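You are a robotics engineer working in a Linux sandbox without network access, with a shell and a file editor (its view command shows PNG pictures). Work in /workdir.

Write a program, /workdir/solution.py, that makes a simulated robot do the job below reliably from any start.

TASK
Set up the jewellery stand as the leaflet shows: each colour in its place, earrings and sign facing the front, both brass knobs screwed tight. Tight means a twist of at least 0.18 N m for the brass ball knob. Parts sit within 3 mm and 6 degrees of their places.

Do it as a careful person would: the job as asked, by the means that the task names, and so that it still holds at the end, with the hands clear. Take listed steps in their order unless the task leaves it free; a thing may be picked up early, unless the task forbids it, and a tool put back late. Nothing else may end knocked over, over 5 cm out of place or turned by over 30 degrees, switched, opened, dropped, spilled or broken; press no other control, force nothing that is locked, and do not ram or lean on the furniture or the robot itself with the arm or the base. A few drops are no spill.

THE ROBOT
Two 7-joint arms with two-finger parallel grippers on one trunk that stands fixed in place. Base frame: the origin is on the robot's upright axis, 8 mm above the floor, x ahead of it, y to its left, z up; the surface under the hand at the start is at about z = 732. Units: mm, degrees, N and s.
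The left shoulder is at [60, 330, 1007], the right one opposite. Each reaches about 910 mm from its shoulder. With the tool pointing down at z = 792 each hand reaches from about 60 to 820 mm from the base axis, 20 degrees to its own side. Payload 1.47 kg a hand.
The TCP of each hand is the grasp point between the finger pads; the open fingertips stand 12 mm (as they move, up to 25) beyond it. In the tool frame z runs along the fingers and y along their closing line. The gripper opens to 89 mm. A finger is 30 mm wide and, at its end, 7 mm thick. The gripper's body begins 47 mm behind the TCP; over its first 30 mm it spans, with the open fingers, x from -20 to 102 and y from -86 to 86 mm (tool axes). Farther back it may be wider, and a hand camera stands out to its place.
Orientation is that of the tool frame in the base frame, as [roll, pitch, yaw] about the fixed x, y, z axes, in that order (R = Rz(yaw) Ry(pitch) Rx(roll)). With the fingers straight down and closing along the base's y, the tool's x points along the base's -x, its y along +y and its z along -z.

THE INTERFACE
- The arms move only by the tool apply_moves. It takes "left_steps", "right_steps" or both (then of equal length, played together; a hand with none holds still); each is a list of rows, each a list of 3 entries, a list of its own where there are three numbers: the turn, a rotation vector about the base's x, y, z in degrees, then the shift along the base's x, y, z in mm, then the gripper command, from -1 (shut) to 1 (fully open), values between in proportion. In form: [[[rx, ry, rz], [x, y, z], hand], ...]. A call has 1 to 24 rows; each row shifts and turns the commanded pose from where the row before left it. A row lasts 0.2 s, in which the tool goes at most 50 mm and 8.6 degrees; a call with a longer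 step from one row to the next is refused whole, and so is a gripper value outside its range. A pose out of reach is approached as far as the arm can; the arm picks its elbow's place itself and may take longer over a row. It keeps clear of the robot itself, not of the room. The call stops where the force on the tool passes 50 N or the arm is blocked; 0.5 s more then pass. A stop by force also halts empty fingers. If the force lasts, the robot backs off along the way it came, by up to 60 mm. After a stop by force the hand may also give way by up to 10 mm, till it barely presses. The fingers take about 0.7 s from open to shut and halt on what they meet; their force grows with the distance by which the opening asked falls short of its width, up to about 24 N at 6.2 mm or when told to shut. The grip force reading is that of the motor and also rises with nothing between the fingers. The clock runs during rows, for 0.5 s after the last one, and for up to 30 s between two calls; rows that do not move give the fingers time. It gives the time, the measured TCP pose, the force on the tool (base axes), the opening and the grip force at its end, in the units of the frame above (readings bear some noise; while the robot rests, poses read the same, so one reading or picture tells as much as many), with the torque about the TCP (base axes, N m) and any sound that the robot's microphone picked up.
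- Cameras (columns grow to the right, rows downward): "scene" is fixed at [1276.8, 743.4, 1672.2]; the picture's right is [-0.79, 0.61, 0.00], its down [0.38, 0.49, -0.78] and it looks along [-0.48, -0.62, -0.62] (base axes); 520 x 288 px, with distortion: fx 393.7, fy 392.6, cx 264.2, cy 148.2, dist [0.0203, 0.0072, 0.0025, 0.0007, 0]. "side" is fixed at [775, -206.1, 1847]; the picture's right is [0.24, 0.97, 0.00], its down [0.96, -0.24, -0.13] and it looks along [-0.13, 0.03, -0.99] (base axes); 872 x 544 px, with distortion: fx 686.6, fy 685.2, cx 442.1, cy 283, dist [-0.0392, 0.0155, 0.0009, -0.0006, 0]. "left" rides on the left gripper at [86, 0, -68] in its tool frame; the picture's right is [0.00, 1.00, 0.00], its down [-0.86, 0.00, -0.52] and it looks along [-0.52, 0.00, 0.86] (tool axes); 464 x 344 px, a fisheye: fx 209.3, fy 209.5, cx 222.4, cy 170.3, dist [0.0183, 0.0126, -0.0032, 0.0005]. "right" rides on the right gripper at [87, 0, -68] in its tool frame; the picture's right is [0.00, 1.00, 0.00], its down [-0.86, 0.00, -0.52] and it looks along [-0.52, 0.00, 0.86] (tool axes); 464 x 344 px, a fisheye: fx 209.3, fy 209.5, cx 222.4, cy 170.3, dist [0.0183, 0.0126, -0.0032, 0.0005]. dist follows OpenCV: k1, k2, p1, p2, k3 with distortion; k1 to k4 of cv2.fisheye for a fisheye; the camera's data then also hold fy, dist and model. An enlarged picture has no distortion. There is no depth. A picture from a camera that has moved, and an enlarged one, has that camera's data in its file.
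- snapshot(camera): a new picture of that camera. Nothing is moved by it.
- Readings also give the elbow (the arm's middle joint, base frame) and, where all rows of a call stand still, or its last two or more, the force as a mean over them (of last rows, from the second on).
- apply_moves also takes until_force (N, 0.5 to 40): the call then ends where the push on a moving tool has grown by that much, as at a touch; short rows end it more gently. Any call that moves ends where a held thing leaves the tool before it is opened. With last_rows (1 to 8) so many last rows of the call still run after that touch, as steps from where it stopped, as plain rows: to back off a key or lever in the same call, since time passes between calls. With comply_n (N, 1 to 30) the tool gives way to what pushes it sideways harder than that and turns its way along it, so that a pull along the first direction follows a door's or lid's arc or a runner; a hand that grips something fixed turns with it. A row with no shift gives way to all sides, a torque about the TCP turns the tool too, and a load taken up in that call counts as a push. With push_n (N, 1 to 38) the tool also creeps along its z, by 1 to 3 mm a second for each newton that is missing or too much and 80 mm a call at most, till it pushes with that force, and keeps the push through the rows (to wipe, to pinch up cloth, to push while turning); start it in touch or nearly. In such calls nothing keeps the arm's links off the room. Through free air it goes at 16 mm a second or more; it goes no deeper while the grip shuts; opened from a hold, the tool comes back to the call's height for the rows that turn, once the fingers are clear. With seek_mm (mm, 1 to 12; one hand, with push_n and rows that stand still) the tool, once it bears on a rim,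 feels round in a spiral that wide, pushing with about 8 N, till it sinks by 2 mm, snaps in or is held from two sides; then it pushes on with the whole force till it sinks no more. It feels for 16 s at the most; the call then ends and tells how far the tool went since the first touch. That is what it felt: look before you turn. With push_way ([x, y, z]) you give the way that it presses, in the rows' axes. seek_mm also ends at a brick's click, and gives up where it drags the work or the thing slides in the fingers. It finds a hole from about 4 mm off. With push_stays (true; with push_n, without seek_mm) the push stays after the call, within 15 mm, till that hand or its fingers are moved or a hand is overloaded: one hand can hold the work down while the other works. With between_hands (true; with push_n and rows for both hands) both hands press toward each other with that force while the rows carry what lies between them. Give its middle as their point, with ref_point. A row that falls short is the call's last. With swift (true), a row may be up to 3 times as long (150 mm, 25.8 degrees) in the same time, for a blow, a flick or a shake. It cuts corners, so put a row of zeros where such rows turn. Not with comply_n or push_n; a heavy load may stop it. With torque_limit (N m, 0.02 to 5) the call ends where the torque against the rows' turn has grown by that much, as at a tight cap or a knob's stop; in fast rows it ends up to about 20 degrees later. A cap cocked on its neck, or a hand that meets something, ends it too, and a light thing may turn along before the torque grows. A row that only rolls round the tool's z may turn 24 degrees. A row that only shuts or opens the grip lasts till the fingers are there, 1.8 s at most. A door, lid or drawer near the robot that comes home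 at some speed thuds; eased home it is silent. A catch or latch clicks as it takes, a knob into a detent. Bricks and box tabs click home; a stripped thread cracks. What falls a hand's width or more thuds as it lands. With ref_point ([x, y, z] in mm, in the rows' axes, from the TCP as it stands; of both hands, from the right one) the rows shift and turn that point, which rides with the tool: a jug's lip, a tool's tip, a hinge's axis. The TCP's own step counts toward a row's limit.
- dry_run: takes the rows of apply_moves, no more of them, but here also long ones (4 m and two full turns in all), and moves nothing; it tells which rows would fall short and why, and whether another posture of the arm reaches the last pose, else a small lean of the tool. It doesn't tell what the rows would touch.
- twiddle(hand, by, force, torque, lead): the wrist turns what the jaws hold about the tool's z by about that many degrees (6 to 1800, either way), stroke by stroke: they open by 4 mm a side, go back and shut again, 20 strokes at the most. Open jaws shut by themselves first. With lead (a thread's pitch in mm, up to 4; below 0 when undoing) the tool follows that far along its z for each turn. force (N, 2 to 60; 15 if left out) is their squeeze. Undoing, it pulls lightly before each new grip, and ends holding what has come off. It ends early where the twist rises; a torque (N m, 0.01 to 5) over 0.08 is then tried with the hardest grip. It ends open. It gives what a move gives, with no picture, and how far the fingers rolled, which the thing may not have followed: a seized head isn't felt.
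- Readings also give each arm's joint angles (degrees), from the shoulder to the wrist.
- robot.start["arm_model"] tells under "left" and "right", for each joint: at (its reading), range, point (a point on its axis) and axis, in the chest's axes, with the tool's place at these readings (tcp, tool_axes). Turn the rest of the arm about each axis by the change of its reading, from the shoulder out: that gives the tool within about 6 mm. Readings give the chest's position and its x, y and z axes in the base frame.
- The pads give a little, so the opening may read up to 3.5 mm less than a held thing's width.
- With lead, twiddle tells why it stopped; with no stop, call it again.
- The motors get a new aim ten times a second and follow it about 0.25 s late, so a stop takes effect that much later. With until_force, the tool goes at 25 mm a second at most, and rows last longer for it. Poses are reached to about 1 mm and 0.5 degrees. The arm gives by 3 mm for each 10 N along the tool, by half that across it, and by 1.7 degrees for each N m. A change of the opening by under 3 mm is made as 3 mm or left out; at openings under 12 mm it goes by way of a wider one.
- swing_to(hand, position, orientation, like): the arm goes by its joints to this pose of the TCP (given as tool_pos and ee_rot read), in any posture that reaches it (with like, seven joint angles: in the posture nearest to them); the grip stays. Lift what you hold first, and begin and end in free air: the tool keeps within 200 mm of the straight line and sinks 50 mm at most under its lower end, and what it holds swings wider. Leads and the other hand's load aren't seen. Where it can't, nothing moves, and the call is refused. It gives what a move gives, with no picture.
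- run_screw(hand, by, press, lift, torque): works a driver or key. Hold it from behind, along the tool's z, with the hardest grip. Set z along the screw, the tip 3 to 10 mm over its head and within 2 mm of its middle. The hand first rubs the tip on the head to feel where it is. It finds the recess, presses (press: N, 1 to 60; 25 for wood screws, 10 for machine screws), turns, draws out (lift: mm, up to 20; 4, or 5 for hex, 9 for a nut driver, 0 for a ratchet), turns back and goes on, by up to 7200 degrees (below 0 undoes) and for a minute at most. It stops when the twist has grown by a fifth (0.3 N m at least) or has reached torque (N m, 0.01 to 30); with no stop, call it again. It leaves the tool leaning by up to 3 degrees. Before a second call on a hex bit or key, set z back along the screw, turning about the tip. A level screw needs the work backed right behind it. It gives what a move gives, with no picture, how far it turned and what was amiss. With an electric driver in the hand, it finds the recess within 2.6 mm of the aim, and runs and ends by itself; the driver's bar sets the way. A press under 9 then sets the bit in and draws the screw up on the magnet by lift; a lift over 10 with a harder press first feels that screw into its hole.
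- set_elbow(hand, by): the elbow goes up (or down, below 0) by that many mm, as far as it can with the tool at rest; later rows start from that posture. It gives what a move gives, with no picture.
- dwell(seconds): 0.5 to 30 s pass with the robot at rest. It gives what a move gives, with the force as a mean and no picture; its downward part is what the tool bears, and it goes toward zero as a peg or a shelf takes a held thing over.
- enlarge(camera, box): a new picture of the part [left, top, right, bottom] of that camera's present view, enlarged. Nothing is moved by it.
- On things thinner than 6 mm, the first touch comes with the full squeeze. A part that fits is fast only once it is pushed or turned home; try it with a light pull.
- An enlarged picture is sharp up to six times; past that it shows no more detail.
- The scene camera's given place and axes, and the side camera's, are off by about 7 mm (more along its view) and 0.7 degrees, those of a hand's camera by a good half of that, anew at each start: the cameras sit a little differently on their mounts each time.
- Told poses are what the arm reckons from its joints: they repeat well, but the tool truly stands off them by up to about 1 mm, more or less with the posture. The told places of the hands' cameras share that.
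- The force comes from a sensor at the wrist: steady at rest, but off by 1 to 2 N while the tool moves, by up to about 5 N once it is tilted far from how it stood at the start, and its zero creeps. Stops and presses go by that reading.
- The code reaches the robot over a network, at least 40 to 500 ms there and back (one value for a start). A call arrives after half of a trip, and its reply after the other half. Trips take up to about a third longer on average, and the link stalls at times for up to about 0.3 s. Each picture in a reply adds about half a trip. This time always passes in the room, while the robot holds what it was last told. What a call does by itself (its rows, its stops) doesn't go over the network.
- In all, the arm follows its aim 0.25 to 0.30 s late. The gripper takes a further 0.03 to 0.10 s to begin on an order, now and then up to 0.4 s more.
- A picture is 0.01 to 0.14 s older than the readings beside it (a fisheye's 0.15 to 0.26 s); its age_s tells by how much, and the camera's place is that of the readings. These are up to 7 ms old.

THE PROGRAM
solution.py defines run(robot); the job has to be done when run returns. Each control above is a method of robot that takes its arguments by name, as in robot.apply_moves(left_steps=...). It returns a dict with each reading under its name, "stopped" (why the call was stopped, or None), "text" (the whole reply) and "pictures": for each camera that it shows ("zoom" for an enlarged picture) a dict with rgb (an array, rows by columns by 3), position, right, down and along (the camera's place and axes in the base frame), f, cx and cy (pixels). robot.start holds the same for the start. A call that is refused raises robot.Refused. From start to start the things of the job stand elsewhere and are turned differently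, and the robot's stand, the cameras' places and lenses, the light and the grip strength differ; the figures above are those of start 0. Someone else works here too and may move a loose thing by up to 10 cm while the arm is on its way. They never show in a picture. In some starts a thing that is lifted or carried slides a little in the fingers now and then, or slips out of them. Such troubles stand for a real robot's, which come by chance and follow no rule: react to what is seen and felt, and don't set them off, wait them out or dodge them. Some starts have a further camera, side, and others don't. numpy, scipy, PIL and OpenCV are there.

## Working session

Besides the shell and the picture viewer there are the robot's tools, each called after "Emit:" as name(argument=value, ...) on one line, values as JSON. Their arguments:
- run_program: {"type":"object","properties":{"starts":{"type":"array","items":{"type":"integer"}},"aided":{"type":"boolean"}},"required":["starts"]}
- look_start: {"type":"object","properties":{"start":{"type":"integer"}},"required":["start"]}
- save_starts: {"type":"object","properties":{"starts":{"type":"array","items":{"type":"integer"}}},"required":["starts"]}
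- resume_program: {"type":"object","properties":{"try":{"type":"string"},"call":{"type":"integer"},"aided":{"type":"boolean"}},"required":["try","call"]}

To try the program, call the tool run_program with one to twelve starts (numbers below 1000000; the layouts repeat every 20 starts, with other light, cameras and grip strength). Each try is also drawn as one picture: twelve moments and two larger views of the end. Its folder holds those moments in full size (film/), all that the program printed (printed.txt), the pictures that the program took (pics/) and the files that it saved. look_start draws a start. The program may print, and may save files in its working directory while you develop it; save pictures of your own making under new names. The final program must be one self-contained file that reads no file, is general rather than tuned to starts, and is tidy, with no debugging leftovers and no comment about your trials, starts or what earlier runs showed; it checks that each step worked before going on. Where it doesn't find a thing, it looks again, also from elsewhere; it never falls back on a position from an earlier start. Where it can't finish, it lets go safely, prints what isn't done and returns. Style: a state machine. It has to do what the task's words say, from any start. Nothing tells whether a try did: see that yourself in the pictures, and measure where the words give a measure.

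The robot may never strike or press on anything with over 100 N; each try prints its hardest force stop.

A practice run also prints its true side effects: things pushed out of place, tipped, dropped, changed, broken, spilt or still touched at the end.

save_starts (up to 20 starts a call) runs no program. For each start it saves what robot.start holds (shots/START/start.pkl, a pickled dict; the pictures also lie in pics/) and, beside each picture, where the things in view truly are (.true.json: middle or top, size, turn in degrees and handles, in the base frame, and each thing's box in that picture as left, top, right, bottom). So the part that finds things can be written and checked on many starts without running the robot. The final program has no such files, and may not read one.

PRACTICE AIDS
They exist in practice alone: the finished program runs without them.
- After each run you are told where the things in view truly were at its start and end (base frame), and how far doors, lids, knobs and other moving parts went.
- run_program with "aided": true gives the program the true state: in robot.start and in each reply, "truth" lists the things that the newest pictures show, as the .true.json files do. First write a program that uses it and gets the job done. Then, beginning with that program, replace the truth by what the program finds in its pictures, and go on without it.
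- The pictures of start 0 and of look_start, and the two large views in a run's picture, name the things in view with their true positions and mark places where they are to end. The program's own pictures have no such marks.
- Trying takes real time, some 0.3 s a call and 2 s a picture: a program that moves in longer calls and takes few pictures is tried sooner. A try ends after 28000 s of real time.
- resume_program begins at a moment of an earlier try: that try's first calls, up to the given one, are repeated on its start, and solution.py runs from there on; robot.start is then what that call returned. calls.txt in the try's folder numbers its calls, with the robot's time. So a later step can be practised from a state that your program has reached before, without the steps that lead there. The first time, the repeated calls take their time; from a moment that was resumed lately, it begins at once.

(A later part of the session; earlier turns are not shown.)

```bash
cd /workdir && cat src/50_plan.py
```

```text
# ---------------------------------------------------------------------------
# Planning: which hand takes a part how, and where it is set down on the way
# ---------------------------------------------------------------------------

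State = enum.Enum("State", "SURVEY CHOOSE LOCATE PLAN APPROACH PULL DRAG GRASP CARRY ALIGN SEAT SET_DOWN RELEASE "
                           "VERIFY NUDGE MOUNT SCREW TIGHTEN INSPECT RECOVER FINISH")

LEAST_ROOM = 0.9
HOVER = 45.0
RUN_UP = 9.0  # How far beside its slot a finger comes down to push a leaning plate.

# How parts are pinched: the part's tilt as in RESTS, the height of the pinched spot along its z, the
# closing axis, the width, how far the fingers reach down past that spot, and a cost.
PINCHES = {
    "post": [(0, 74, Y, 14, 14, 0), (90, 58, Y, 14, 5.5, 1)],
    "bridge": [(0, 7, X, 42, 5.6, 0)],
    "knob": [(0, 8.5, Y, KNOB_WIDTH, 6, 0), (0, 22, Y, 16, 4.5, 3), (100, 6.3, Y, KNOB_WIDTH, 8, 1)],
    "cone": [(0, 16, Y, 25, 5.5, 0), (0, 32, Y, 14, 6, 5), (106, 14.5, Y, 25, 9, 1)],
    "ring": [(0, 5.5, Y, 23, 4.2, 0), (50, 4, Y, 23, 5, 1), (90, 4, Y, 23, 6, 1)],
    "card": [(0, 58, X, 2.4, 8, 0), (0, 61, X, 2.4, 5, 0.5),
             (-90, 48, Y, 50, 0.9, 12), (-90, 16, Y, 50, 0.9, 12), (-90, 32, X, 64, 0.9, 12),
             (90, 46, Y, 50, 3, 12), (90, 18, Y, 50, 3, 12), (90, 32, X, 64, 3, 12)],
    "pad": [(0, 12, Y, 39.6, 5.5, 0), (90, 8, Y, 39.6, 4, 1), (180, 6, Y, 39.6, 6, 1)],
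    "sign": [(0, 42, Y, 58, 12, 0), (0, 44, X, 3, 10, 12),
             (-90, 40, Y, 58, 1.2, 12), (-90, 12, Y, 58, 1.2, 12), (-90, 26, X, 52, 1.2, 12),
             (90, 40, Y, 58, 1.2, 12), (90, 12, Y, 58, 1.2, 12), (90, 26, X, 52, 1.2, 12)],
}
# How far from the middle of the pads the pinched spot may be.
ASIDES = {"bridge": (8, 16), "card": (8, 16), "pad": (9, 17, 24), "sign": (9, 18)}

# The tilts from which a part falls onto its base when it is let go.
RIGHTING = {"cone": (18, 28, 36), "knob": (15, 30), "ring": (15, 30, 45), "pad": (20, 40, 55)}


@dataclass(eq=False)
class Grasp:
    pose: np.ndarray
    width: float
    cost: float = 0.0
    plain: bool = False
    axial: bool = False


@dataclass(eq=False)
class Station:
    """A place for a part: the pose in which it comes to rest, and those in which it may be taken or let go."""

    pose: np.ndarray
    variants: list
    seat: bool = False
    goal: bool = False


@dataclass
class Reach:
    """A way to reach a station: which of its variants, as seen from its pose, and how far the fingers open."""

    cost: float
    station: Station
    variant: np.ndarray
    opening: float


@dataclass
class Move:
    """A hand's move with a part, which it grasps and carries, pulls from behind, or drags by its top."""

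    hand: Hand
    grasp: Grasp
    pick: Reach
    put: Reach
    manner: State = State.GRASP
    doubt: float = 0.0

    @property
    def cost(self):
        return self.grasp.cost + self.pick.cost + self.put.cost + self.doubt

    def resembles(self, other):
        """In how many respects two moves of one hand are alike: in their grasp, and in where they end."""
        alike = (norm(turn_between(self.grasp.pose, other.grasp.pose)) < 8,
                 norm((self.put.station.pose - other.put.station.pose)[:3, 3]) < 100)
        return sum(alike) * (self.hand is other.hand)


@functools.lru_cache(maxsize=None)
def grasps(kind):
    """The poses of the tool in a part's frame: at several leans, with the part at the pads' middle or sides."""
    result = []
    for tilt, height, across, width, below, cost in PINCHES[kind]:
        leans = both_ways(range(7, 62 if tilt and kind in SLOTTED else 50, 6 if kind in (*SLOTTED, "pad") else 10))
        sides, tip = (0, 180) if tilt or SYMMETRY[kind] >= 180 else (0,), finger_tip(width)
        pad = np.array(list(itertools.product(np.arange(-14.5, 15), [width / 2 - 0.6], tip - np.arange(0.5, 38))))
        for side, lean, aside in itertools.product(sides, leans, both_ways(ASIDES.get(kind, (5, 9.5)))):
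            sine, cosine = np.sin(np.radians(lean)), np.cos(np.radians(lean))
            depth = (below - 12.7 * abs(sine) - aside * sine - 3 * (1 - cosine)) / cosine
            tool = pointing_down([0, 0, 0], heading(across) - 90 + side, lean) @ shift(-aside, 0, depth - tip)
            tool = shift(z=height) @ turn(-tilt * Y) @ tool
            if SYMMETRY[kind]:
                area = (SHAPES[kind].distance(apply(tool, pad)) < 0).sum()
                firm = area > (24 if below > 3 else 2)
                frailty = 50 / max(area, 1) + 1.2 * abs(aside) / SHAPES[kind].radius
            else:
                firm = depth > (2.5 if tilt else 0.8)
                frailty = 0.06 * abs(aside) + 1.5 * max(0, 1 - depth * cosine / below)
            if firm and SHAPES[kind].distance(apply(tool, [CAMERA_PLACE]))[0] > 35:
                result.append(Grasp(tool, width, cost + frailty, not cost, not (lean or aside)))
    return result


@functools.lru_cache(maxsize=None)
def touches(kind, side):
    """The poses of the tool in a plate's frame in which a fingertip touches its top, at the front (1) or back (-1)."""
    (face, _, top), result = SHAPES[kind].corners[0].max(0), []
    for opening, azimuth, lean in itertools.product((20, 40), range(0, 360, 15), both_ways(range(4, 50, 4))):
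        tool, corners = pointing_down([0, 0, 0], azimuth, lean), hand_shape(opening).corners[0]
        finger = np.linspace(corners[:, None], corners[None], 60).reshape(-1, 3)
        heights = apply(tool, finger)[:, 2]
        tip = finger[heights < heights.min() + 5]
        tips = [apply(tool, tip * [1, sign, 1]) * [side, 1, 1] for sign in (1, -1)]
        inner, outer = sorted(tips, key=lambda points: points[0, 0])
        for points in [inner] + [outer] * int(outer[:, 0].min() - inner[:, 0].max() > RUN_UP + 5):
            front = points[points[:, 0] < points[:, 0].min() + 0.1].mean(0)
            result += [Grasp(shift(side * (face - front[0]), y - front[1], top - heights.min() - 5) @ tool, opening,
                             (points is inner) + 2 * bool(azimuth % 90) + abs(y) / 20) for y in both_ways((10, 17, 21))]
    return tuple(result)


class Planner:
    """Finds the next move of a part. It shuns moves like those that have failed before."""

    def __init__(self, scene, hands, part, failed=()):
        self.scene, self.hands, self.part, self.kind, self.failed = scene, hands, part, part.kind, failed
        self.source = self.station(part.pose, step=6, seat=scene.seat_of(part.kind, part.pose) is not None)
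        self.fallen_plate = self.kind in SLOTTED and bool(tilt_of(part.pose) > 45)
        self.stray_plate = self.fallen_plate and (self.source.seat or self.off_tray(self.source) > 0)
        self.loose_card = self.kind == "card" and self.source.seat and not self.fallen_plate
        if self.loose_card:  # Closing fingers can take the lean out of it.
            lean = np.degrees(np.arcsin(part.pose[2, 0]))
            self.source.variants = [(turn(by * Y, 5 * Z), abs(lean - by) / 3) for by in (lean, lean / 2, 0)]
        self.candidates = functools.lru_cache(maxsize=None)(self.within_reach)
        self.reach = functools.lru_cache(maxsize=None)(self.best_reach)

    def station(self, pose, cost=0.0, step=15, **flags):
        yaws = range(0, 360, SYMMETRY[self.kind] or step)
        if self.kind == "bridge":  # It is too long to be swung round in front of the leaflet.
            yaws = [180 * (pose[:3, 0] @ self.part.pose[:3, 0] < 0)]
        return Station(pose, [(turn(yaw * Z), cost) for yaw in yaws], **flags)

    def off_tray(self, station):
        """How far a station lies beyond the edge of the part's tray."""
        tray = self.scene.tray_of(self.kind)
        middle = apply(inverse(tray.pose) @ station.pose, self.part.shape.middle)
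        return float(norm(np.maximum(np.abs(middle) - tray.shape.half_size, 0)[:2]))

    def righting(self, pose):
        """A station at which the part may also be let go tilted, to fall onto its base."""
        station, base = self.station(pose), self.part.shape.corners[0]
        for yaw, tilt, spin in itertools.product(range(0, 360, SYMMETRY[self.kind] or 30), RIGHTING[self.kind],
                                                 range(0, 360, SYMMETRY[self.kind] or 360)):
            tilted = turn(yaw * Z) @ turn(tilt * Y, base[:, 2].min() / 2 * Z) @ turn(spin * Z)
            lift = base[:, 2].min() - apply(tilted, base if self.kind == "cone" else self.part.shape.cloud)[:, 2].min()
            station.variants += [(shift(z=lift + fall) @ tilted, (tilt / 25) ** 2 + fall / 3) for fall in (1, 4, 8)]
        return station

    def free_seats(self):
        """Stations at the empty seats in the part's tray and on the stand."""
        scene, kind, stations = self.scene, self.kind, []
        sockets = np.array([seat[:2, 3] for seat in scene.tray_seats("post")])
        for seat in scene.seats(kind):
            in_tray = scene.board_under(seat) is not scene.plinth
            usable = in_tray or (scene.borne(kind, seat) and kind not in ("bridge", "knob"))
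            if usable and not scene.in_the_way(self.part, way_into(kind, seat)):
                wide = kind == "cone" and norm(sockets - seat[:2, 3]).min() < 1
                cost = in_tray * (4 if kind == "card" else 1)
                stations.append(self.righting(seat) if wide else self.station(seat, cost, seat=True))
                if self.fallen_plate:
                    stations.append(self.station(seat @ turn(180 * Z), cost, seat=True))
        return stations

    def clear_spots(self):
        """Poses on the table, the trays and the plinth with level, bare ground all round."""
        scene, radius = self.scene, self.part.shape.radius + 3
        marks = np.vstack([apply(board.pose, np.r_[board.shape.points, board.shape.skin]) for board in scene.boards])
        for x, y in itertools.product((-200, -160, -120, -72, -28, 18, 60), range(-560, 561, 40)):
            point = apply(scene.row, [x, y, 0])
            point[2] = scene.ground(point[None])[0]
            above = point + np.outer([10, 50, 90], Z)
            if norm((marks - point)[:, :2]).min() > radius and all(
                    thing.shape.distance(apply(inverse(thing.pose), above)).min() > radius + 18
                    for thing in scene.known(self.part, *scene.boards)):
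                yield shift(*point) @ turn(heading(scene.row[:3, 0]) * Z)

    def nearest_first(self, stations, *ends):
        points = np.array([end.pose[:3, 3] for end in (self.source, *ends)])
        return sorted(stations, key=lambda station: sum(norm(station.pose[:3, 3] - points) ** 1.2))

    def standing_spots(self):
        """Stations on bare ground. For the bridge there is room only on its tray, or next to it."""
        if self.kind == "bridge":
            poses = (self.laid_level(self.scene.tray_of("bridge").pose @ shift(x, y, TRAY_TOP) @ turn(yaw * Z))
                     for x in range(-150, 0, 20) for y in (-25, 0, 25) for yaw in both_ways((10, 20)))
            return [self.station(pose) for pose in poses
                    if pose is not None and self.scene.room(self.part.shape, shift(z=9) @ pose, self.part) > 6]
        lying = tilt_of(self.source.pose) > 15 and self.kind in RIGHTING
        return [self.righting(pose) if lying else self.station(pose) for pose in self.clear_spots()]

    def lying_spots(self):
        """Stations at which the part lies on its side, pointing in various directions."""
        shape, spots = self.part.shape, self.nearest_first(map(self.station, self.clear_spots()))
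        face_up = self.fallen_plate and self.source.pose[2, 0] > 0
        lying = centred(shape, turn(RESTS[self.kind][0 if face_up else 1][0] * Y), np.zeros(3))
        lying = shift(z=-apply(lying, shape.cloud)[:, 2].min()) @ lying
        spots = [spot for spot in spots if not self.off_tray(spot)][::2] * self.fallen_plate + spots[:40:5]
        return [self.station(spot.pose @ turn(yaw * Z) @ lying) for spot in spots for yaw in range(0, 360, 45)]

    def within_reach(self, station, hand, usable=None):
        """For each grasp: the variants of a station that the arm can reach, with their costs, the cheapest first."""
        usable = usable or [grasp for grasp in grasps(self.kind)
                            if not (station.goal and self.kind == "knob" and grasp.width < KNOB_WIDTH)]
        variants, extras = map(np.array, zip(*station.variants))
        tools = station.pose @ variants[None] @ np.array([grasp.pose for grasp in usable])[:, None]
        leans = np.degrees(np.arccos(np.clip(-tools[..., 2, 2], -1, 1)))
        stretches = norm(tools[..., :3, 3] - 247 * tools[..., :3, 2] - hand.arm.shoulder)
        which = np.argwhere((leans < 62) & (stretches < LONGEST_STRETCH + 80) & (np.abs(tools[..., 2, 1]) < 0.55))
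        result = {}
        if len(which):
            tools, leans = tools[tuple(which.T)], leans[tuple(which.T)]
            postures, strains = hand.arm.postures(tools, self.fallen_plate)
            gaps = self.scene.room_for_balls(*hand.arm.balls(postures), self.part) - 26 * (strains == AWKWARD)
            costs = strains + (leans / 30) ** 2 + extras[which[:, 1]] + np.interp(gaps, [6, 12, 25], [12, 2.2, 0])
            if self.kind in (*SLOTTED, "pad", "bridge") or (self.kind == "post" and station.seat):
                costs += 4 * np.maximum(-tools[:, 2, 0], 0)  # A low camera sees these, or their places, poorly.
            costs[gaps < 6] = np.inf
            for index in np.argsort(costs)[:np.isfinite(costs).sum()]:
                result.setdefault(usable[which[index, 0]], []).append((costs[index], variants[which[index, 1]]))
        return result

    def best_reach(self, station, hand, grasp, usable=None):
        """The cheapest way to reach a station with a grasp that leaves room for the hand, or None."""
        best, scene = None, self.scene if self.loose_card and station is self.source else self.scene.without(self.part)
        for cost, variant in self.candidates(station, hand, usable).get(grasp, []):
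            if best and best.cost <= cost:
                break
            tool = station.pose @ variant @ grasp.pose
            for margin in (6, 10, 16):
                opening = max(13, round(grasp.width + margin))
                if self.scene.room(hand_shape(opening), tool, self.part, most=2) < LEAST_ROOM:
                    break
                gap = min(scene.room(hand_shape(opening), shift(z=z) @ tool, most=7) for z in (4, 25, HOVER))
                if gap < LEAST_ROOM or hand.arm.postures(shift(z=HOVER) @ tool, self.fallen_plate)[1][0] == np.inf:
                    continue
                total = cost + (16 - margin) / 10 + 4 * (1 - gap / 7) ** 2
                if not best or total < best.cost:
                    best = Reach(total, station, variant, opening)
        return best

    def carry(self, source, target):
        """The cheapest single carry from one station to another, or None."""
        best, least = None, np.inf
        for hand in self.hands:
            picks = self.candidates(source, hand, None)
            puts = self.candidates(target, hand, None) if picks else {}
            bounds = [(g.cost + picks[g][0][0] + puts[g][0][0], g) for g in picks if g in puts]
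            for bound, grasp in sorted(bounds, key=lambda entry: entry[0]):
                if least <= bound:
                    break
                pick = self.reach(source, hand, grasp)
                put = pick and self.reach(target, hand, grasp)
                if put:
                    move = Move(hand, grasp, pick, put)
                    move.doubt = 2 * sum(map(move.resembles, self.failed))
                    if move.cost < least:
                        best, least = move, move.cost
        return best

    def can_be_taken(self):
        return any(self.reach(self.source, hand, grasp)
                   for hand in self.hands for grasp in self.candidates(self.source, hand, None))

    def cost_onward(self, station, onward):
        """What it costs to go on from a station by way of one of some (cost, station) pairs; infinite if it cannot."""
        rest = self.station(station.pose)
        moves = ((self.carry(rest, later), cost) for cost, later in onward)
        return min(itertools.islice((move.cost + cost for move, cost in moves if move), 2), default=np.inf)

    def first_carry(self, place):
        """The first carry of the shortest way to the part's place, or None."""
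        source, goal, lying = self.source, self.station(place, seat=True, goal=True), tilt_of(self.source.pose) > 45
        if not self.can_be_taken():
            return None
        direct = self.carry(source, goal)
        bother = 1 if self.kind == "post" else 6  # The cost of setting the part down on its way.
        if direct and direct.cost < bother + 4:
            return direct
        ways, onward = [(direct.cost - bother, direct)] if direct else [], []
        waypoints = [station for station in self.free_seats() if not np.allclose(station.pose, place)]
        waypoints += self.standing_spots() if self.kind in (*STANDING, "bridge") else []
        waypoints = [station for station in self.nearest_first(waypoints, goal)
                     if norm((station.pose - source.pose)[:3, 3]) > 10 or tilt_of(source.pose) > 15
                     or self.kind in SLOTTED and station.pose[:3, 0] @ source.pose[:3, 0] < 0]
        for station in waypoints * (1 + self.fallen_plate):  # Stood up, a plate may have to go from slot to slot.
            cost = self.cost_onward(station, [(0, goal)] + onward * self.fallen_plate)
            if cost < np.inf:
                onward.append((cost + 6, station))
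                ways += [(first.cost + cost, first) for first in [self.carry(source, station)] if first]
            if len(ways) >= 5 or (len(onward) >= 12 and lying and not self.fallen_plate):
                break
        if min((cost for cost, _ in ways), default=np.inf) > 20 + 25 * self.fallen_plate:
            for station in waypoints + (self.lying_spots() if lying else []):
                first = self.carry(source, station)
                cost = self.cost_onward(station, onward if self.fallen_plate else onward[:6]) if first else np.inf
                if first and self.stray_plate and self.off_tray(station) < max(1, self.off_tray(source) - 60):
                    cost = min(cost, 200 + self.off_tray(station))
                ways += [(first.cost + cost, first)] if cost < np.inf else []
                if sum(cost < 200 for cost, _ in ways) >= 12:
                    break
        return min(ways, key=lambda way: way[0])[1] if ways else None

    def carry_aside(self, solids):
        """A carry that takes the part well away from some (shape, pose) pairs and from the plinth, or None."""
        plinth, moves = self.scene.plinth, []
        spots = self.lying_spots() * self.fallen_plate if self.kind in SLOTTED else self.standing_spots()
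        for station in self.nearest_first(self.free_seats()) + self.nearest_first(spots):
            solid = self.part.shape, station.pose
            if gap_between(solid, (plinth.shape, plinth.pose), 65) >= 65 \
                    and all(gap_between(solid, other, 32) >= 32 for other in solids):
                moves += filter(None, [self.carry(self.source, station)])
            if len(moves) >= 6:
                break
        return min(moves, key=lambda move: move.cost - 3 * move.put.station.seat, default=None)

    def put_down(self, hand, station):
        """A way to a station, or else to any free one, with the part as it now sits in the hand; or None."""
        grasp = Grasp(inverse(hand.grip), hand.width)
        others = self.free_seats() + (self.standing_spots() if self.kind in STANDING else [])
        return next(filter(None, (self.best_reach(one, hand, grasp, (grasp,))
                                  for one in [station, *self.nearest_first(others)])), None)

    def laid_level(self, pose):
        """The pose let down onto the ground, or None if the part might tip or catch on an edge there."""
        shape, steps = self.part.shape, np.linspace(-1, 1, 41)
        half = np.abs(pose[2, :3]) < 0.7
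        grid = np.array(list(itertools.product(*[steps if level else [0] for level in half])))
        heights = self.scene.ground(apply(pose, shape.middle + grid * (shape.half_size + 4)))
        bearing = grid[heights == heights.max()][:, half]
        drop = apply(pose, shape.cloud)[:, 2].min() - heights.max()
        if drop < -2 or max(*bearing.min(0), *-bearing.max(0)) > -0.25:
            return None
        return shift(z=-drop) @ pose

    def can_pass(self, hand, opening, tools, *but):
        postures, strains = hand.arm.postures(tools)
        return (strains.max() < np.inf and self.scene.room_for_balls(*hand.arm.balls(postures), *but).min() > 10
                and all(self.scene.room(hand_shape(opening), tool, *but) > 0 for tool in tools))

    def contacts(self, hand, opening, outward):
        """Poses of the tool with the fingertips behind the part, and then such with the fingertips on top of it."""
        part, fingers = self.part, hand_shape(opening)
        heights = apply(part.pose, part.shape.cloud)[:, 2]
        behind = [(0, min(8, np.ptp(heights) - 2))] * int(np.ptp(heights) > 7 and self.kind not in SLOTTED)
        twists = both_ways((25, 50, 80) if self.kind in SLOTTED else ())
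        for (nearer, depth), twist in itertools.product(behind + [(0, 0), (12, 0)], twists):
            for lean in range(0, 60, 4):
                tool = pointing_down(part.middle, heading(outward) + twist, lean)
                tip = min(apply(tool, fingers.corners[0] * [1, 0, 1]), key=lambda corner: corner[2])
                tool = shift(*[*part.middle[:2], heights.max() - depth] - nearer * outward - tip) @ tool
                while depth and gap_between((fingers, tool), (part.shape, part.pose), 2) < 2:
                    tool = shift(*outward) @ tool
                if self.can_pass(hand, opening, [shift(z=HOVER) @ tool, tool], part):
                    yield tool, State.PULL if depth else State.DRAG

    def slides(self, outward):
        """Motions that slide the part to level ground, the shortest first, with their bearings, costs and end poses."""
        part, bare, flat = self.part, self.scene.without(*self.scene.parts), self.part.pose
        pulls, bearings, yaws = range(18, 190, 12), [0], both_ways((10, 20))
        if self.kind in SLOTTED:
            pulls, bearings, yaws = (20, 35, 55, 80, 110, 150), range(0, 360, 30), both_ways((15, 30, 50))
            flat = turn(swing(flat[:3, 0], np.copysign(1, flat[2, 0]) * Z), part.middle) @ flat
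            flat[2, 3] += apply(part.pose, part.shape.cloud)[:, 2].min() - apply(flat, part.shape.cloud)[:, 2].min()
        for pull, bearing, yaw in itertools.product(pulls, bearings, yaws):
            motion = shift(*apply(turn(bearing * Z), -pull * outward)) @ turn(yaw * Z, part.middle)
            end = self.laid_level(motion @ flat) if np.radians(abs(yaw)) * part.shape.radius < 0.6 * pull else None
            if end is not None and all(bare.room(part.shape, shift(z=4) @ pose) > -1
                                       for pose in straight(part.pose, motion @ part.pose, 8)):
                yield motion, bearing, (pull + abs(yaw)) / 40, end

    def drag(self, place):
        """A move that slides the part to where it can be taken, or None."""
        scene, part, drags = self.scene, self.part, []
        rolls, seated = self.kind in ("knob", "cone"), self.source.seat and self.kind != "bridge"
        if rolls or seated or (self.fallen_plate and self.can_be_taken()):
            return None
        hand = min(self.hands, key=lambda one: norm(part.middle - one.arm.shoulder))
        outward = unit((part.middle - hand.arm.shoulder) * [1, 1, 0])
        if self.kind not in SLOTTED:
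            axes = part.pose[:3, :1 if self.kind == "bridge" else 3].T * [1, 1, 0]
            outward = unit(max([*axes, *-axes], key=lambda axis: axis @ outward))
        opening = round(min(60, 0.8 * part.shape.radius))
        contacts = list(self.contacts(hand, opening, outward))
        for motion, bearing, cost, end in self.slides(outward) if contacts else ():
            blockers = scene.in_the_way(part, way_along(part.pose, end))
            short = Planner(scene.without(part, *blockers), self.hands,
                            Thing(part.kind, part.colour, shift(*6 * outward * (not bearing)) @ end))
            onward = short.carry(short.source, short.station(place) if self.kind == "bridge" else short.source)
            for tool, manner in contacts if onward else ():
                if self.can_pass(hand, opening, straight(tool, motion @ tool, 15), part, *blockers):
                    cost += len(blockers) + onward.cost / 5 + 2 * (manner is State.DRAG)
                    pick = Reach(0, self.source, np.eye(4), opening)
                    put = Reach(cost, self.station(end), inverse(end) @ motion @ part.pose, opening)
                    drags.append(Move(hand, Grasp(inverse(part.pose) @ tool, opening), pick, put, manner))
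                    break
            if len(drags) >= 10:
                break
        return min(drags, key=lambda move: move.cost, default=None)

    def poke(self, place, side):
        """The hand and the touch with which a plate at its place is best pushed from the front (1) or back (-1)."""
        station, best, least = self.station(place), None, np.inf
        options = [(touch.cost + ways[0][0], hand, touch) for hand in self.hands
                   for touch, ways in self.within_reach(station, hand, touches(self.kind, side)).items()]
        for cost, hand, touch in sorted(options, key=lambda option: option[0]):
            if least <= cost:
                break
            tools = [place @ shift(side * x, 0, z) @ touch.pose
                     for x in (RUN_UP, -3.5 - 1.5 * side) for z in (0, 20, HOVER)]
            gap = min(self.scene.room(hand_shape(touch.width), tool, self.part, most=6) for tool in tools)
            if gap > LEAST_ROOM and cost + 6 - gap < least and (hand.arm.postures(tools[:4])[1] < np.inf).all():
                best, least = (hand, touch), cost + 6 - gap
        if not best:
            raise Setback(f"no hand has room to straighten the {self.part}")
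        return best

    def stroke(self, place):
        """The hand and the run of its poses with which a knob at a place is screwed on fastest."""
        yaws, options = np.arange(0, -720, -7.5), []
        for hand, grasp in itertools.product(self.hands, [grasp for grasp in grasps(self.kind) if grasp.plain]):
            tools = [place @ turn(yaw * Z) @ grasp.pose for yaw in yaws[:48]]
            postures, strains = hand.arm.postures(tools)
            free = (strains < np.inf) & (self.scene.room_for_balls(*hand.arm.balls(postures), self.part) > 12)
            for index in np.flatnonzero(free):
                free[index] = self.scene.room(hand_shape(grasp.width + 14), tools[index], self.part, most=1) > 0
            run = []
            for index, yaw in enumerate(yaws):
                smooth = abs(postures[index % 48, 6] - postures[index % 48 - 1, 6]) < 30
                run = (run * int(smooth) + [yaw]) * int(free[index % 48])
                options.append((len(run) * (1 + 2 * grasp.axial) - 4 * grasp.cost, hand, grasp, run))
        _, hand, grasp, run = max(options, key=lambda option: option[0])
        if len(run) < 4:
            raise Setback("no hand has room to turn the knob")
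        return hand, [place @ turn(yaw * Z) @ grasp.pose for yaw in (run[::3] if grasp.axial else run)]


def way_into(kind, seat):
    """The poses through which a part comes down into a seat."""
    return [shift(z=z) @ seat for z in np.arange(0, FITS[kind][1] + 26, 12)]


def way_along(start, end):
    """The poses through which a part is dragged."""
    return straight(shift(z=(end - start)[2, 3]) @ start, end, 15)
```

```bash
cd /workdir && cat src/40_arm.py
```

```text
# ---------------------------------------------------------------------------
# The arms: where they reach, and how much room they need
# ---------------------------------------------------------------------------

EASY_POSTURE = np.array([0.0, 30, 0, 100, 0, 60, 0])
LONGEST_STRETCH = 641.0
AWKWARD = 10.0  # The strain of a wrist that is straight or bent backward.


class Arm:
    """The kinematics of an arm. Its methods take and give whole stacks of postures and poses."""

    def __init__(self, start, side):
        model, chest = start["arm_model"][side], shift(*start["chest position"])
        chest[:3, :3] = np.transpose(start["chest axes"])
        self.at, self.range = np.array(model["at"]), np.array(model["range"])
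        self.points, self.axes = apply(chest, model["point"]), unit(model["axis"] @ chest[:3, :3].T)
        self.tool = shift(*apply(chest, model["tcp"]))
        self.tool[:3, :3] = Rotation.from_matrix(chest[:3, :3] @ np.transpose(model["tool_axes"])).as_matrix()
        self.shoulder = self.points[1]
        self.crosses = [np.cross(np.eye(3), axis) for axis in self.axes]

    def forward(self, joints):
        """The tool's poses, and a point and the direction of each joint's axis."""
        angles = np.radians(joints - self.at)[..., None, None]
        rotation, offset, points, axes = np.tile(np.eye(3), (len(joints), 1, 1)), 0, [], []
        for i, cross in enumerate(self.crosses):
            points.append(rotation @ self.points[i] + offset)
            axes.append(rotation @ self.axes[i])
            step = np.sin(angles[:, i]) * cross + (1 - np.cos(angles[:, i])) * (cross @ cross)
            rotation = rotation + rotation @ step
            offset = points[-1] - rotation @ self.points[i]
        tools = np.tile(np.eye(4), (len(joints), 1, 1))
        tools[:, :3, :3], tools[:, :3, 3] = rotation, offset
        return tools @ self.tool, np.stack(points, 1), np.stack(axes, 1)

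    def approach(self, joints, tools, rounds, moving=np.ones(7)):
        """The postures that come nearest to the poses by the least motion, and by how far they miss them."""
        for _ in range(rounds + 1):
            reached, points, axes = self.forward(joints)
            turns = Rotation.from_matrix(tools[:, :3, :3] @ reached[:, :3, :3].transpose(0, 2, 1)).as_rotvec()
            errors = np.c_[(tools - reached)[:, :3, 3] / 1000, turns]
            slopes = np.dstack([np.cross(axes, reached[:, None, :3, 3] - points) / 1000, axes]) * moving[:, None]
            pull = np.linalg.solve(slopes.transpose(0, 2, 1) @ slopes + 2e-5 * np.eye(6), errors[..., None])
            steps = np.degrees(slopes @ pull)[..., 0]
            steps *= np.minimum(1, 25 / np.maximum(np.abs(steps).max(1, keepdims=True), 1e-9))
            joints = np.clip(joints + steps, self.range[:, 0] + 6, self.range[:, 1] - 6)
            joints[:, 3] = np.minimum(joints[:, 3], 152)
        return joints, norm(errors * [1000, 1000, 1000, 200, 200, 200])

    def postures(self, tools, any_wrist=False):
        """Postures with the elbow up for these poses, and the strain of each: infinite if it is out of reach."""
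        tools = np.reshape(tools, (-1, 4, 4))
        joints = np.tile(EASY_POSTURE, (len(tools), 1))
        out = tools[:, :3, 3] - 247 * tools[:, :3, 2] - self.shoulder
        joints[:, 0] = np.degrees(np.arctan2(out[:, 1], out[:, 0])) * np.sign(self.axes[0, 2])
        easy, _, axes = self.forward(joints)
        relative = easy[:, :3, :3].transpose(0, 2, 1) @ tools[:, :3, :3]
        roll = np.arctan2(relative[:, 1, 0] - relative[:, 0, 1], relative[:, 0, 0] + relative[:, 1, 1])
        joints[:, 6] = np.degrees(roll) * np.sign((axes[:, 6] * easy[:, :3, 2]).sum(1))
        joints, missed = self.approach(joints, tools, 9, np.arange(7) != 2)
        stretch = norm(self.forward(joints)[1][:, 4] - self.shoulder)
        strain = ((np.maximum(stretch - 600, 0) / 30) ** 2 + (joints[:, 6] / 130) ** 2 + (joints[:, 4] / 70) ** 4
                  + (np.maximum(30 - joints[:, 5], 0) / 15) ** 2)
        easy_wrist = (joints[:, 5] > 8) & (np.abs(joints[:, [4, 6]]) < [100, 160]).all(1)
        strain[~easy_wrist] = AWKWARD if any_wrist else np.inf
        return joints, np.where((missed < 0.5) & (stretch < LONGEST_STRETCH), strain, np.inf)

    def follow(self, joints, path):
        """The postures that the arm takes along a path of poses, or None if it cannot keep to it."""
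        postures = [np.array([joints], float)]
        for tool in path:
            posture, missed = self.approach(postures[-1], tool[None], 2)
            if missed[0] > 1.5:
                return None
            postures.append(posture)
        return np.vstack(postures[1:])

    def balls(self, joints):
        """The middles of balls that cover the arm down to the gripper, for each posture, and their radii."""
        tools, points, axes = self.forward(np.reshape(joints, (-1, 7)))
        shoulder, upper, elbow, wrist = points[:, 1:5].transpose(1, 0, 2)
        back = unit(axes[:, 4] * ((elbow - wrist) * axes[:, 4]).sum(1, keepdims=True))
        elbow_out, wrist_out = (axes[:, i] * np.sign(self.shoulder[1]) for i in (3, 5))
        sag = 4 * unit(elbow - wrist - 342 * back)
        flange, crown = (tools[:, :3, 3] - behind * tools[:, :3, 2] for behind in (170, 290))
        links = [(shoulder, upper, 48, 12), (elbow - 30 * elbow_out, elbow + 80 * elbow_out, 46, 6),
                 (elbow + 55 * elbow_out, wrist + 200 * back + sag, 42, 9),
                 (elbow + 80 * elbow_out, wrist + 260 * back + 75 * elbow_out, 44, 5),
                 (wrist + 260 * back + sag, wrist + 130 * back + sag, 44, 7), (wrist + 110 * back + sag, wrist, 42, 6),
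                 (wrist + 130 * back + 25 * wrist_out, wrist + 30 * back + 70 * wrist_out, 40, 6),
                 (wrist - 20 * wrist_out, wrist + 72 * wrist_out, 41, 5), (crown, flange, 46, 6),
                 (wrist, flange, 44, 5)]
        middles = np.concatenate([np.linspace(a, b, count, axis=1) for a, b, _, count in links], axis=1)
        return middles, np.concatenate([np.full(count, radius) for *_, radius, count in links])
```

```bash
cd /workdir && cat src/60_job.py
```

```text
# ---------------------------------------------------------------------------
# The job, as a state machine
# ---------------------------------------------------------------------------

SIGHTING = 25.0
# How far from its target a part is aimed, try by try: along the camera's view, and across it.
TRIES = [(0, 0), (0, 0), (1.8, 0), (-1.8, 0), (0, 1.8), (0, -1.8), (3.6, 0), (-3.6, 0)]
MOST_SETBACKS, MOST_SLIDES, MOST_NUDGES = 15, 4, 10
KNOB_OPENING = KNOB_WIDTH + 12
TIGHT, FIRM = 0.21, 0.26  # N m: the least twist that counts, and the twist to aim at


@dataclass(eq=False)
class Step:
    """Filling one place on the stand or, if there are solids to keep off, moving a part out of their way."""

    kind: str
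    index: int = 0
    part: Thing = None
    keep_off: list = field(default_factory=list)
    tight: bool = False
    done: bool = False
    plans: int = 0
    setbacks: int = 0
    nudges: int = 0
    lean: float = 0.0
    balance: float = 0.3  # Where the top of a card or the sign is thought to be when it stands on its edge.

    def takes(self, part):
        return part.kind == self.kind and (self.kind not in LEAFLET_COLOURS
                                           or part.colour == LEAFLET_COLOURS[self.kind][self.index])

    def __str__(self):
        return f"clearing away the {self.part}" if self.keep_off else f"{self.kind} {self.index + 1}"


def sits_at(part, place):
    """Whether a part is straight and fully down in a place, which then holds it within the tolerance."""
    off, period = inverse(place) @ part.pose, SYMMETRY[part.kind]
    twist = abs((heading(off[:3, 0]) + period / 2) % period - period / 2) if period else 0
    miss = apply(off, part.shape.middle) - part.shape.middle
    return norm(miss[:2]) < 5 and abs(miss[2]) < 2.8 and max(tilt_of(off), twist) < 4.5


def lean_in(part, slot):
    """The angle by which a card or the sign leans forward in its slot."""
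    top = apply(inverse(slot) @ part.pose, 2 * part.shape.middle * Z)
    return float(np.clip(np.degrees(top[0] / (top[2] - 5)), -SLOT_PLAY, SLOT_PLAY))


class Job:
    """Each state is a method that returns the next state, or raises a Setback."""

    def __init__(self, robot):
        link, self.scene = Link(robot), Scene()
        self.hands = left, right = [Hand(link, self.scene, side) for side in ("left", "right")]
        left.other, right.other = right, left
        self.lookout = Lookout(self.scene, self.hands)
        self.steps = [Step(kind, index) for kind, places in PLACES.items() for index in range(len(places))]
        self.step, self.hand, self.move, self.target = self.steps[0], right, None, None
        self.snags, self.failed = collections.Counter(), collections.defaultdict(list)
        self.stroke, self.turned, self.last_twist, self.misses, self.slides = [], 0.0, 0.0, 0, 0
        self.surveyed = self.inspected = self.nudged = False

    def run(self, state=State.SURVEY):
        while state:
            try:
                state = getattr(self, "on_" + state.name.lower())()
            except Setback as setback:
                print(f"{self.step}: {setback}")
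                self.step.setbacks += 1
                state = State.RECOVER if self.step.setbacks < MOST_SETBACKS else State.FINISH

    @property
    def part(self):
        return self.step.part

    def place(self, step):
        return self.scene.places(step.kind)[step.index]

    def planner(self):
        return Planner(self.scene, self.hands, self.part, self.failed[self.part])

    def entry(self, reach):
        """How far above a station the part begins to engage with it."""
        return FITS[self.part.kind][1] if reach.station.seat else 0

    def tool_for_pick(self):
        return self.part.pose @ self.move.pick.variant @ self.move.grasp.pose

    def tool_over(self, pose, height):
        return shift(z=height) @ pose @ self.move.put.variant @ inverse(self.hand.grip)

    def height_left(self):
        """How far the held part is above its target."""
        return (self.hand.tool - self.tool_over(self.target, 0))[2, 3]

    def blame_grasp(self, complaint):
        self.failed[self.part].append(copy.copy(self.move))
        return Setback(complaint)

    def clear_away(self, parts, solids):
        self.steps[:0] = [Step(part.kind, part=part, keep_off=solids) for part in parts]
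        return State.CHOOSE

    def judge(self, otherwise):
        """The state that follows from where the part has just been seen."""
        step, part, place = self.step, self.part, self.place(self.step)
        if step.keep_off:
            step.done = all(gap_between((part.shape, part.pose), solid, 45) >= 45 if solid[0] is SHAPES["plinth"]
                            else gap_between((part.shape, part.pose), solid, 12) >= 12 for solid in step.keep_off)
        elif step.kind == "knob":
            miss = apply(inverse(place), part.pose[:3, 3])
            threaded = norm(miss[:2]) < 5 and abs(miss[2]) < 7
            if threaded and not step.tight:
                return State.MOUNT
            step.done = step.tight = threaded
        elif step.kind in SLOTTED:
            step.lean = lean = lean_in(part, place)
            step.done = sits_at(part, place @ turn(lean * Y, 5 * Z))
            if step.done and self.inspected and abs(lean) > np.interp(step.nudges, [0, MOST_NUDGES], [2.2, SLOT_PLAY]):
                step.done = False
                return State.NUDGE
        elif step.kind in ("post", "bridge") and any(other.tight for other in self.steps):
            step.done = self.scene.is_built_in(part)
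        else:
            step.done = sits_at(part, place)
        return State.CHOOSE if step.done else otherwise

    def on_survey(self):
        scene, kinds = self.scene, list(PLACES)
        for hand in self.hands:
            if scene.plinth.pose is not None:
                hand.park()
            hand.unfold()
        self.lookout.survey()
        self.surveyed = True
        if self.part:
            return State.CHOOSE
        self.steps.sort(key=lambda s: (kinds.index(s.kind), -norm(self.place(s)[:3, 3] - scene.tray_of(s.kind).middle)))
        return self.clear_away(scene.overshadowed(), [(scene.plinth.shape, scene.plinth.pose)])

    def on_choose(self):
        """Take the next step. Among steps of one kind, parts that have given trouble come last."""
        waiting = [step for step in self.steps if not step.done]
        if not self.surveyed or not waiting:
            return State.INSPECT if self.surveyed else State.SURVEY
        waiting.sort(key=lambda step: self.inspected and step.kind not in SLOTTED)
        placed = [step.part for step in self.steps if step.done and not step.keep_off]
        pairs = [(step, part) for step in waiting for part in self.scene.parts
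                 if step.kind == waiting[0].kind and step.takes(part) and part not in placed]

        def rank(pair):
            step, part = pair
            there = part.pose is not None and norm((part.pose - self.place(step))[:3, 3]) < 8
            return (not there, self.snags[part], waiting.index(step), part is not step.part,
                    999 if part.pose is None else tilt_of(part.pose))

        self.step, self.step.part = (waiting[0], waiting[0].part) if waiting[0].keep_off else min(pairs, key=rank)
        return State.LOCATE

    def on_locate(self):
        part = self.part
        if not self.surveyed:
            return State.SURVEY
        self.scene.settle()
        least = PLAIN if part.doubtful else PASSABLE
        if not (part.pose is not None and self.lookout.locate(part, part.pose, least) or self.lookout.search(part)):
            self.snags[part] += 1
            raise Setback(f"the {part} is nowhere to be seen")
        return self.judge(State.PLAN)

    def on_plan(self):
        step, part, planner = self.step, self.part, self.planner()
        step.plans += 1
        if step.plans % 5 == 0:
            raise Setback(f"the {part} is taking many moves")
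        if step.keep_off:
            self.move = planner.carry_aside(step.keep_off)
            step.done = not self.move
            return State.APPROACH if self.move else State.CHOOSE
        way = way_into(part.kind, self.place(step))
        if not self.scene.in_the_way(part, way):
            self.move = planner.first_carry(self.place(step))
            if not self.move and (self.snags[part] or planner.stray_plate or len(PLACES[part.kind]) == 1):
                self.move = planner.drag(self.place(step))
            if not self.move:
                self.snags[part] += 1
                raise Setback(f"no grip takes the {part} to its place for now")
            if self.move.manner is State.GRASP:
                return State.APPROACH
            way = way_along(part.pose, self.move.put.station.pose)
        blockers = self.scene.in_the_way(part, way)
        return self.clear_away(blockers, [(part.shape, pose) for pose in way]) if blockers else State.APPROACH

    def on_approach(self):
        self.hand = hand = self.move.hand
        part = self.part
        hand.hover(self.tool_for_pick(), self.move.pick.opening)
        score, pose = self.scene.refind(part, hand.zoom(part.middle, part.shape.radius + 15))
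        if score < FAINT:
            raise self.blame_grasp(f"the {part} is no longer where it was")
        part.pose, self.inspected = pose, False
        return self.move.manner

    def on_pull(self):
        self.hand.descend(self.tool_for_pick())
        return self.draw_near(functools.partial(self.hand.move, until_force=8))

    def on_drag(self):
        self.hand.lower_to(shift(z=2) @ self.tool_for_pick())
        self.hand.press(2, 5)
        return self.draw_near(functools.partial(self.hand.slide, force=5))

    def draw_near(self, along):
        hand, end = self.hand, self.move.put.station.pose
        tool = end @ self.move.put.variant @ self.move.grasp.pose
        along(straight(hand.aim, shift(z=(hand.aim - tool)[2, 3]) @ tool, 3))
        hand.rise(HOVER)
        self.part.pose = end
        return State.LOCATE

    def on_grasp(self):
        hand, own_weight = self.hand, self.hand.weight
        if hand.lower_to(self.tool_for_pick()) > 2:
            raise self.blame_grasp("the fingers have met something on their way down")
        if self.part.kind in SLOTTED and self.scene.gap_below(finger_shape(hand.opening), self.tool_for_pick()) < 6.5:
            hand.open(self.move.grasp.width + 5)  # So thin a plate is caught only by fingertips that touch the ground.
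            hand.press(1, 2)
        self.part.pose = self.part.pose @ self.move.pick.variant
        if not hand.pinch(self.part, self.move.grasp.width):
            raise self.blame_grasp(f"the fingers have not shut on the {self.part}")
        if not hand.lift(min(HOVER, self.entry(self.move.pick) + 22), own_weight):
            raise self.blame_grasp(f"the {self.part} does not come up freely")
        self.misses = self.slides = 0
        return State.CARRY

    def on_carry(self):
        hand, tool = self.hand, self.tool_over(self.move.put.station.pose, 0)
        edge_on = self.part.kind == "sign" and hand.width < 10  # Right over its dark slot, it could not be made out.
        sightings = [shift(z=self.entry(self.move.put) + SIGHTING) @ tool @ shift(y=aside)
                     for aside in ((10, -10, 0) if edge_on else (0,))]
        if not (any(map(hand.try_travel, sightings)) and hand.clear_elbow(tool)):
            raise self.blame_grasp(f"there is no clear way for the {self.part}")
        return State.ALIGN

    def on_align(self):
        """Measure the held part and its target in the same pictures."""
        scene, hand, part, move, station = self.scene, self.hand, self.part, self.move, self.move.put.station
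        mouth = apply(station.pose, self.entry(move.put) * Z)
        pictures = [hand.zoom((part.middle + mouth) / 2, part.shape.radius + SIGHTING), hand.snapshot()]
        if hand.regrip(pictures[0]) and self.slides < MOST_SLIDES:
            self.slides += 1
            move.put = self.planner().put_down(hand, station) or move.put
            return State.CARRY
        board, change = scene.board_under(station.pose), None
        if board:
            change = scene.anchor(board, pictures, part)
        if change is not None:
            station.pose = change @ station.pose
        elif board is scene.plinth:
            self.surveyed = False
            raise Setback("the plinth is no longer where it was")
        on_stand = station.seat and board is scene.plinth
        self.target = scene.true_place(part.kind, station.pose, pictures) if on_stand else station.pose
        return State.SEAT if station.seat else State.SET_DOWN

    def on_seat(self):
        """Press the part home, rubbing it over the rim if it does not sink at once."""
        hand, kind, entry = self.hand, self.part.kind, self.entry(self.move.put)
        aside = apply(turn((heading(hand.tool[:3, 1]) + 90) * Z), [*TRIES[self.misses * (kind not in SLOTTED)], 0])
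        above, home = shift(*aside) @ self.tool_over(self.target, entry + 2.5), FITS[kind][2]
        weight = hand.weigh()
        hand.go(straight(hand.aim, above, 7) + [above])
        hand.press(entry + 2.5, 6)
        if hand.weight > weight - 3.5:
            hand.press(3, 6)
        if self.height_left() > home:
            hand.slide([shift(*point) @ hand.aim for point in (*circle(1.5, 0, 10), 0 * Z)], 3)
            hand.press(self.height_left(), 6)
        self.misses += 1
        if -7 < self.height_left() <= home or (kind in SLOTTED and self.misses == len(TRIES)):
            return State.RELEASE
        hand.rise(10)
        if kind == "knob" and hand.weigh() > weight + 0.6:  # The post comes along, so the thread has taken.
            hand.press(10, 6)
            return State.RELEASE
        hand.rise(entry + 5 + max(0, 18 - self.height_left()))
        if self.misses == len(TRIES):
            raise self.blame_grasp(f"the {self.part} does not go into its place")
        return State.CARRY

    def on_set_down(self):
        self.hand.lower_to(self.tool_over(self.target, -0.5))
        return State.RELEASE

    def on_release(self):
        self.hand.open(self.move.put.opening)
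        self.hand.rise(HOVER)
        variant = self.move.put.variant
        self.part.pose = self.target @ variant if tilt_of(variant) < 1 else self.target
        return State.VERIFY if self.move.put.station.goal else State.LOCATE

    def on_verify(self):
        scene, part = self.scene, self.part
        score, pose = scene.find_in(part, [self.hand.zoom(part.middle, part.shape.radius + 15)], part.pose)
        if score < LIKELY or part.doubtful:
            return State.LOCATE
        part.pose = pose
        return self.judge(State.LOCATE)

    def on_nudge(self):
        """Straighten a plate: tip it back, which brings its foot to the slot's front, and ease its top forward."""
        step, side = self.step, np.sign(lean_in(self.part, self.place(self.step)))
        step.nudges, self.nudged = step.nudges + 1, True
        if side > 0:
            self.poke(1, -4.8)
        step.balance = self.poke(-1, np.clip(step.balance - side * (step.nudges > 1), -2.5, 2.5))
        self.part.pose = self.place(step)
        return State.VERIFY

    def poke(self, side, aim):
        """Push a plate's top from the front (1) or from behind (-1) to an aim. Returns where it has been pushed to."""
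        self.hand, touch = hand, _ = self.planner().poke(self.place(self.step), side)

        def tool_at(x):
            return self.place(self.step) @ shift(x) @ touch.pose

        hand.hover(tool_at(side * RUN_UP), touch.width)
        self.scene.anchor(self.scene.plinth, [hand.zoom(self.part.middle, 70), hand.snapshot()])
        hand.descend(tool_at(side * RUN_UP))
        hand.move(straight(hand.aim, tool_at(aim), 1) + [tool_at(aim)], until_force=3)
        reached = (hand.tool - tool_at(0))[:3, 3] @ self.place(self.step)[:3, 0]
        hand.go(straight(hand.aim, tool_at(aim + 5 * side), 1.5))
        hand.rise(HOVER)
        return reached

    def on_mount(self):
        """Bring open fingers round a knob that sits on its thread."""
        self.scene.settle()
        self.target = self.place(self.step)
        self.target[:2, 3] = (self.target[:2, 3] + self.part.pose[:2, 3]) / 2
        self.hand, self.stroke = self.planner().stroke(shift(z=1.5) @ self.target)
        self.turned = self.last_twist = 0.0
        self.hand.hover(self.stroke[0], KNOB_OPENING)
        self.hand.descend(self.stroke[0])
        return State.SCREW

    def on_screw(self):
        """Turn the knob by one stroke, and come back with open fingers."""
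        hand, axis_point = self.hand, self.target[:3, 3]
        if self.turned > 1.7 * THREAD_TURNS * 360:
            raise Setback("the knob turns without getting tight")
        slack = hand.twist(axis_point)
        if not hand.shut(KNOB_WIDTH):
            raise Setback("the fingers have not shut on the knob")
        resists = hand.move(self.stroke, torque_limit=0.15) or hand.twist(axis_point) > slack + 0.1
        self.unwind()
        return State.TIGHTEN if resists else State.SCREW

    def unwind(self):
        hand, stroke = self.hand, self.stroke
        here = np.argmin([norm(turn_between(tool, hand.tool)) for tool in stroke])
        self.turned += 10 + here * norm(turn_between(*stroke[:2]))
        hand.open(KNOB_OPENING)
        hand.go(straight(hand.aim, stroke[here]) + stroke[here::-1])

    def on_tighten(self):
        """Turn the knob on in small steps, until the wrist feels a firm twist, or a tight one in two grips running."""
        hand, axis_point = self.hand, self.target[:3, 3]
        slack, most = hand.twist(axis_point), 0.0
        hand.shut(KNOB_WIDTH)
        for yaw in np.arange(2.5, min(33, 7.5 * len(self.stroke) - 7), 2.5):
            hand.go([turn(-yaw * Z, axis_point) @ self.stroke[0]] * 2)
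            most = max(most, hand.twist(axis_point) - slack)
            if most >= FIRM:
                break
        self.unwind()
        earlier, self.last_twist = self.last_twist, most
        if most < FIRM and min(most, earlier) < TIGHT:
            return State.SCREW if most < TIGHT else State.TIGHTEN
        print(f"{self.step}: tightened with {most:.2f} N m")
        self.step.tight, self.part.pose = True, self.target
        hand.rise(HOVER)
        return State.VERIFY

    def on_inspect(self):
        """Look the stand over. Go back to the plates, which any jolt may tip, and to all that is not plainly home."""
        scene = self.scene
        if self.inspected and not self.nudged:
            return State.FINISH
        self.inspected, self.nudged = True, False
        pictures = self.lookout.views(scene.plinth.middle + 40 * Z, 170)
        scene.anchor(scene.plinth, pictures)
        for step in (step for step in self.steps if not step.keep_off and step.kind != "post"):
            part = step.part
            score = scene.find_in(part, pictures, self.place(step))[0]
            step.done = score > FAINT and sits_at(part, self.place(step)) and step.kind not in SLOTTED
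        return State.CHOOSE

    def on_recover(self):
        """Take a held part back to where it came from, or else set it down where it is; then get clear."""
        hand, move, step = self.hand, self.move, self.step
        if step.setbacks % 4 == 0:  # Things may not be where they are thought to be.
            self.surveyed, step.done = False, bool(step.keep_off)
        if hand.held and move.pick:
            move.put, move.pick, self.misses, self.slides = move.pick, None, 0, 0
            return State.CARRY
        for hand in self.hands:
            hand.withdraw()
        return State.CHOOSE

    def on_finish(self):
        for hand in self.hands:
            try:
                hand.withdraw()
                hand.park()
            except Setback as setback:
                print(f"Getting clear: {setback}")
        waiting = [str(step) for step in self.steps if not step.done and not step.keep_off]
        waiting += [f"straightening {step}" for step in self.steps if step.done and abs(step.lean) > SLOT_PLAY - 1]
        print("Not done: " + ", ".join(waiting) if waiting else "The stand is set up.")


def run(robot):
    Job(robot).run()
```

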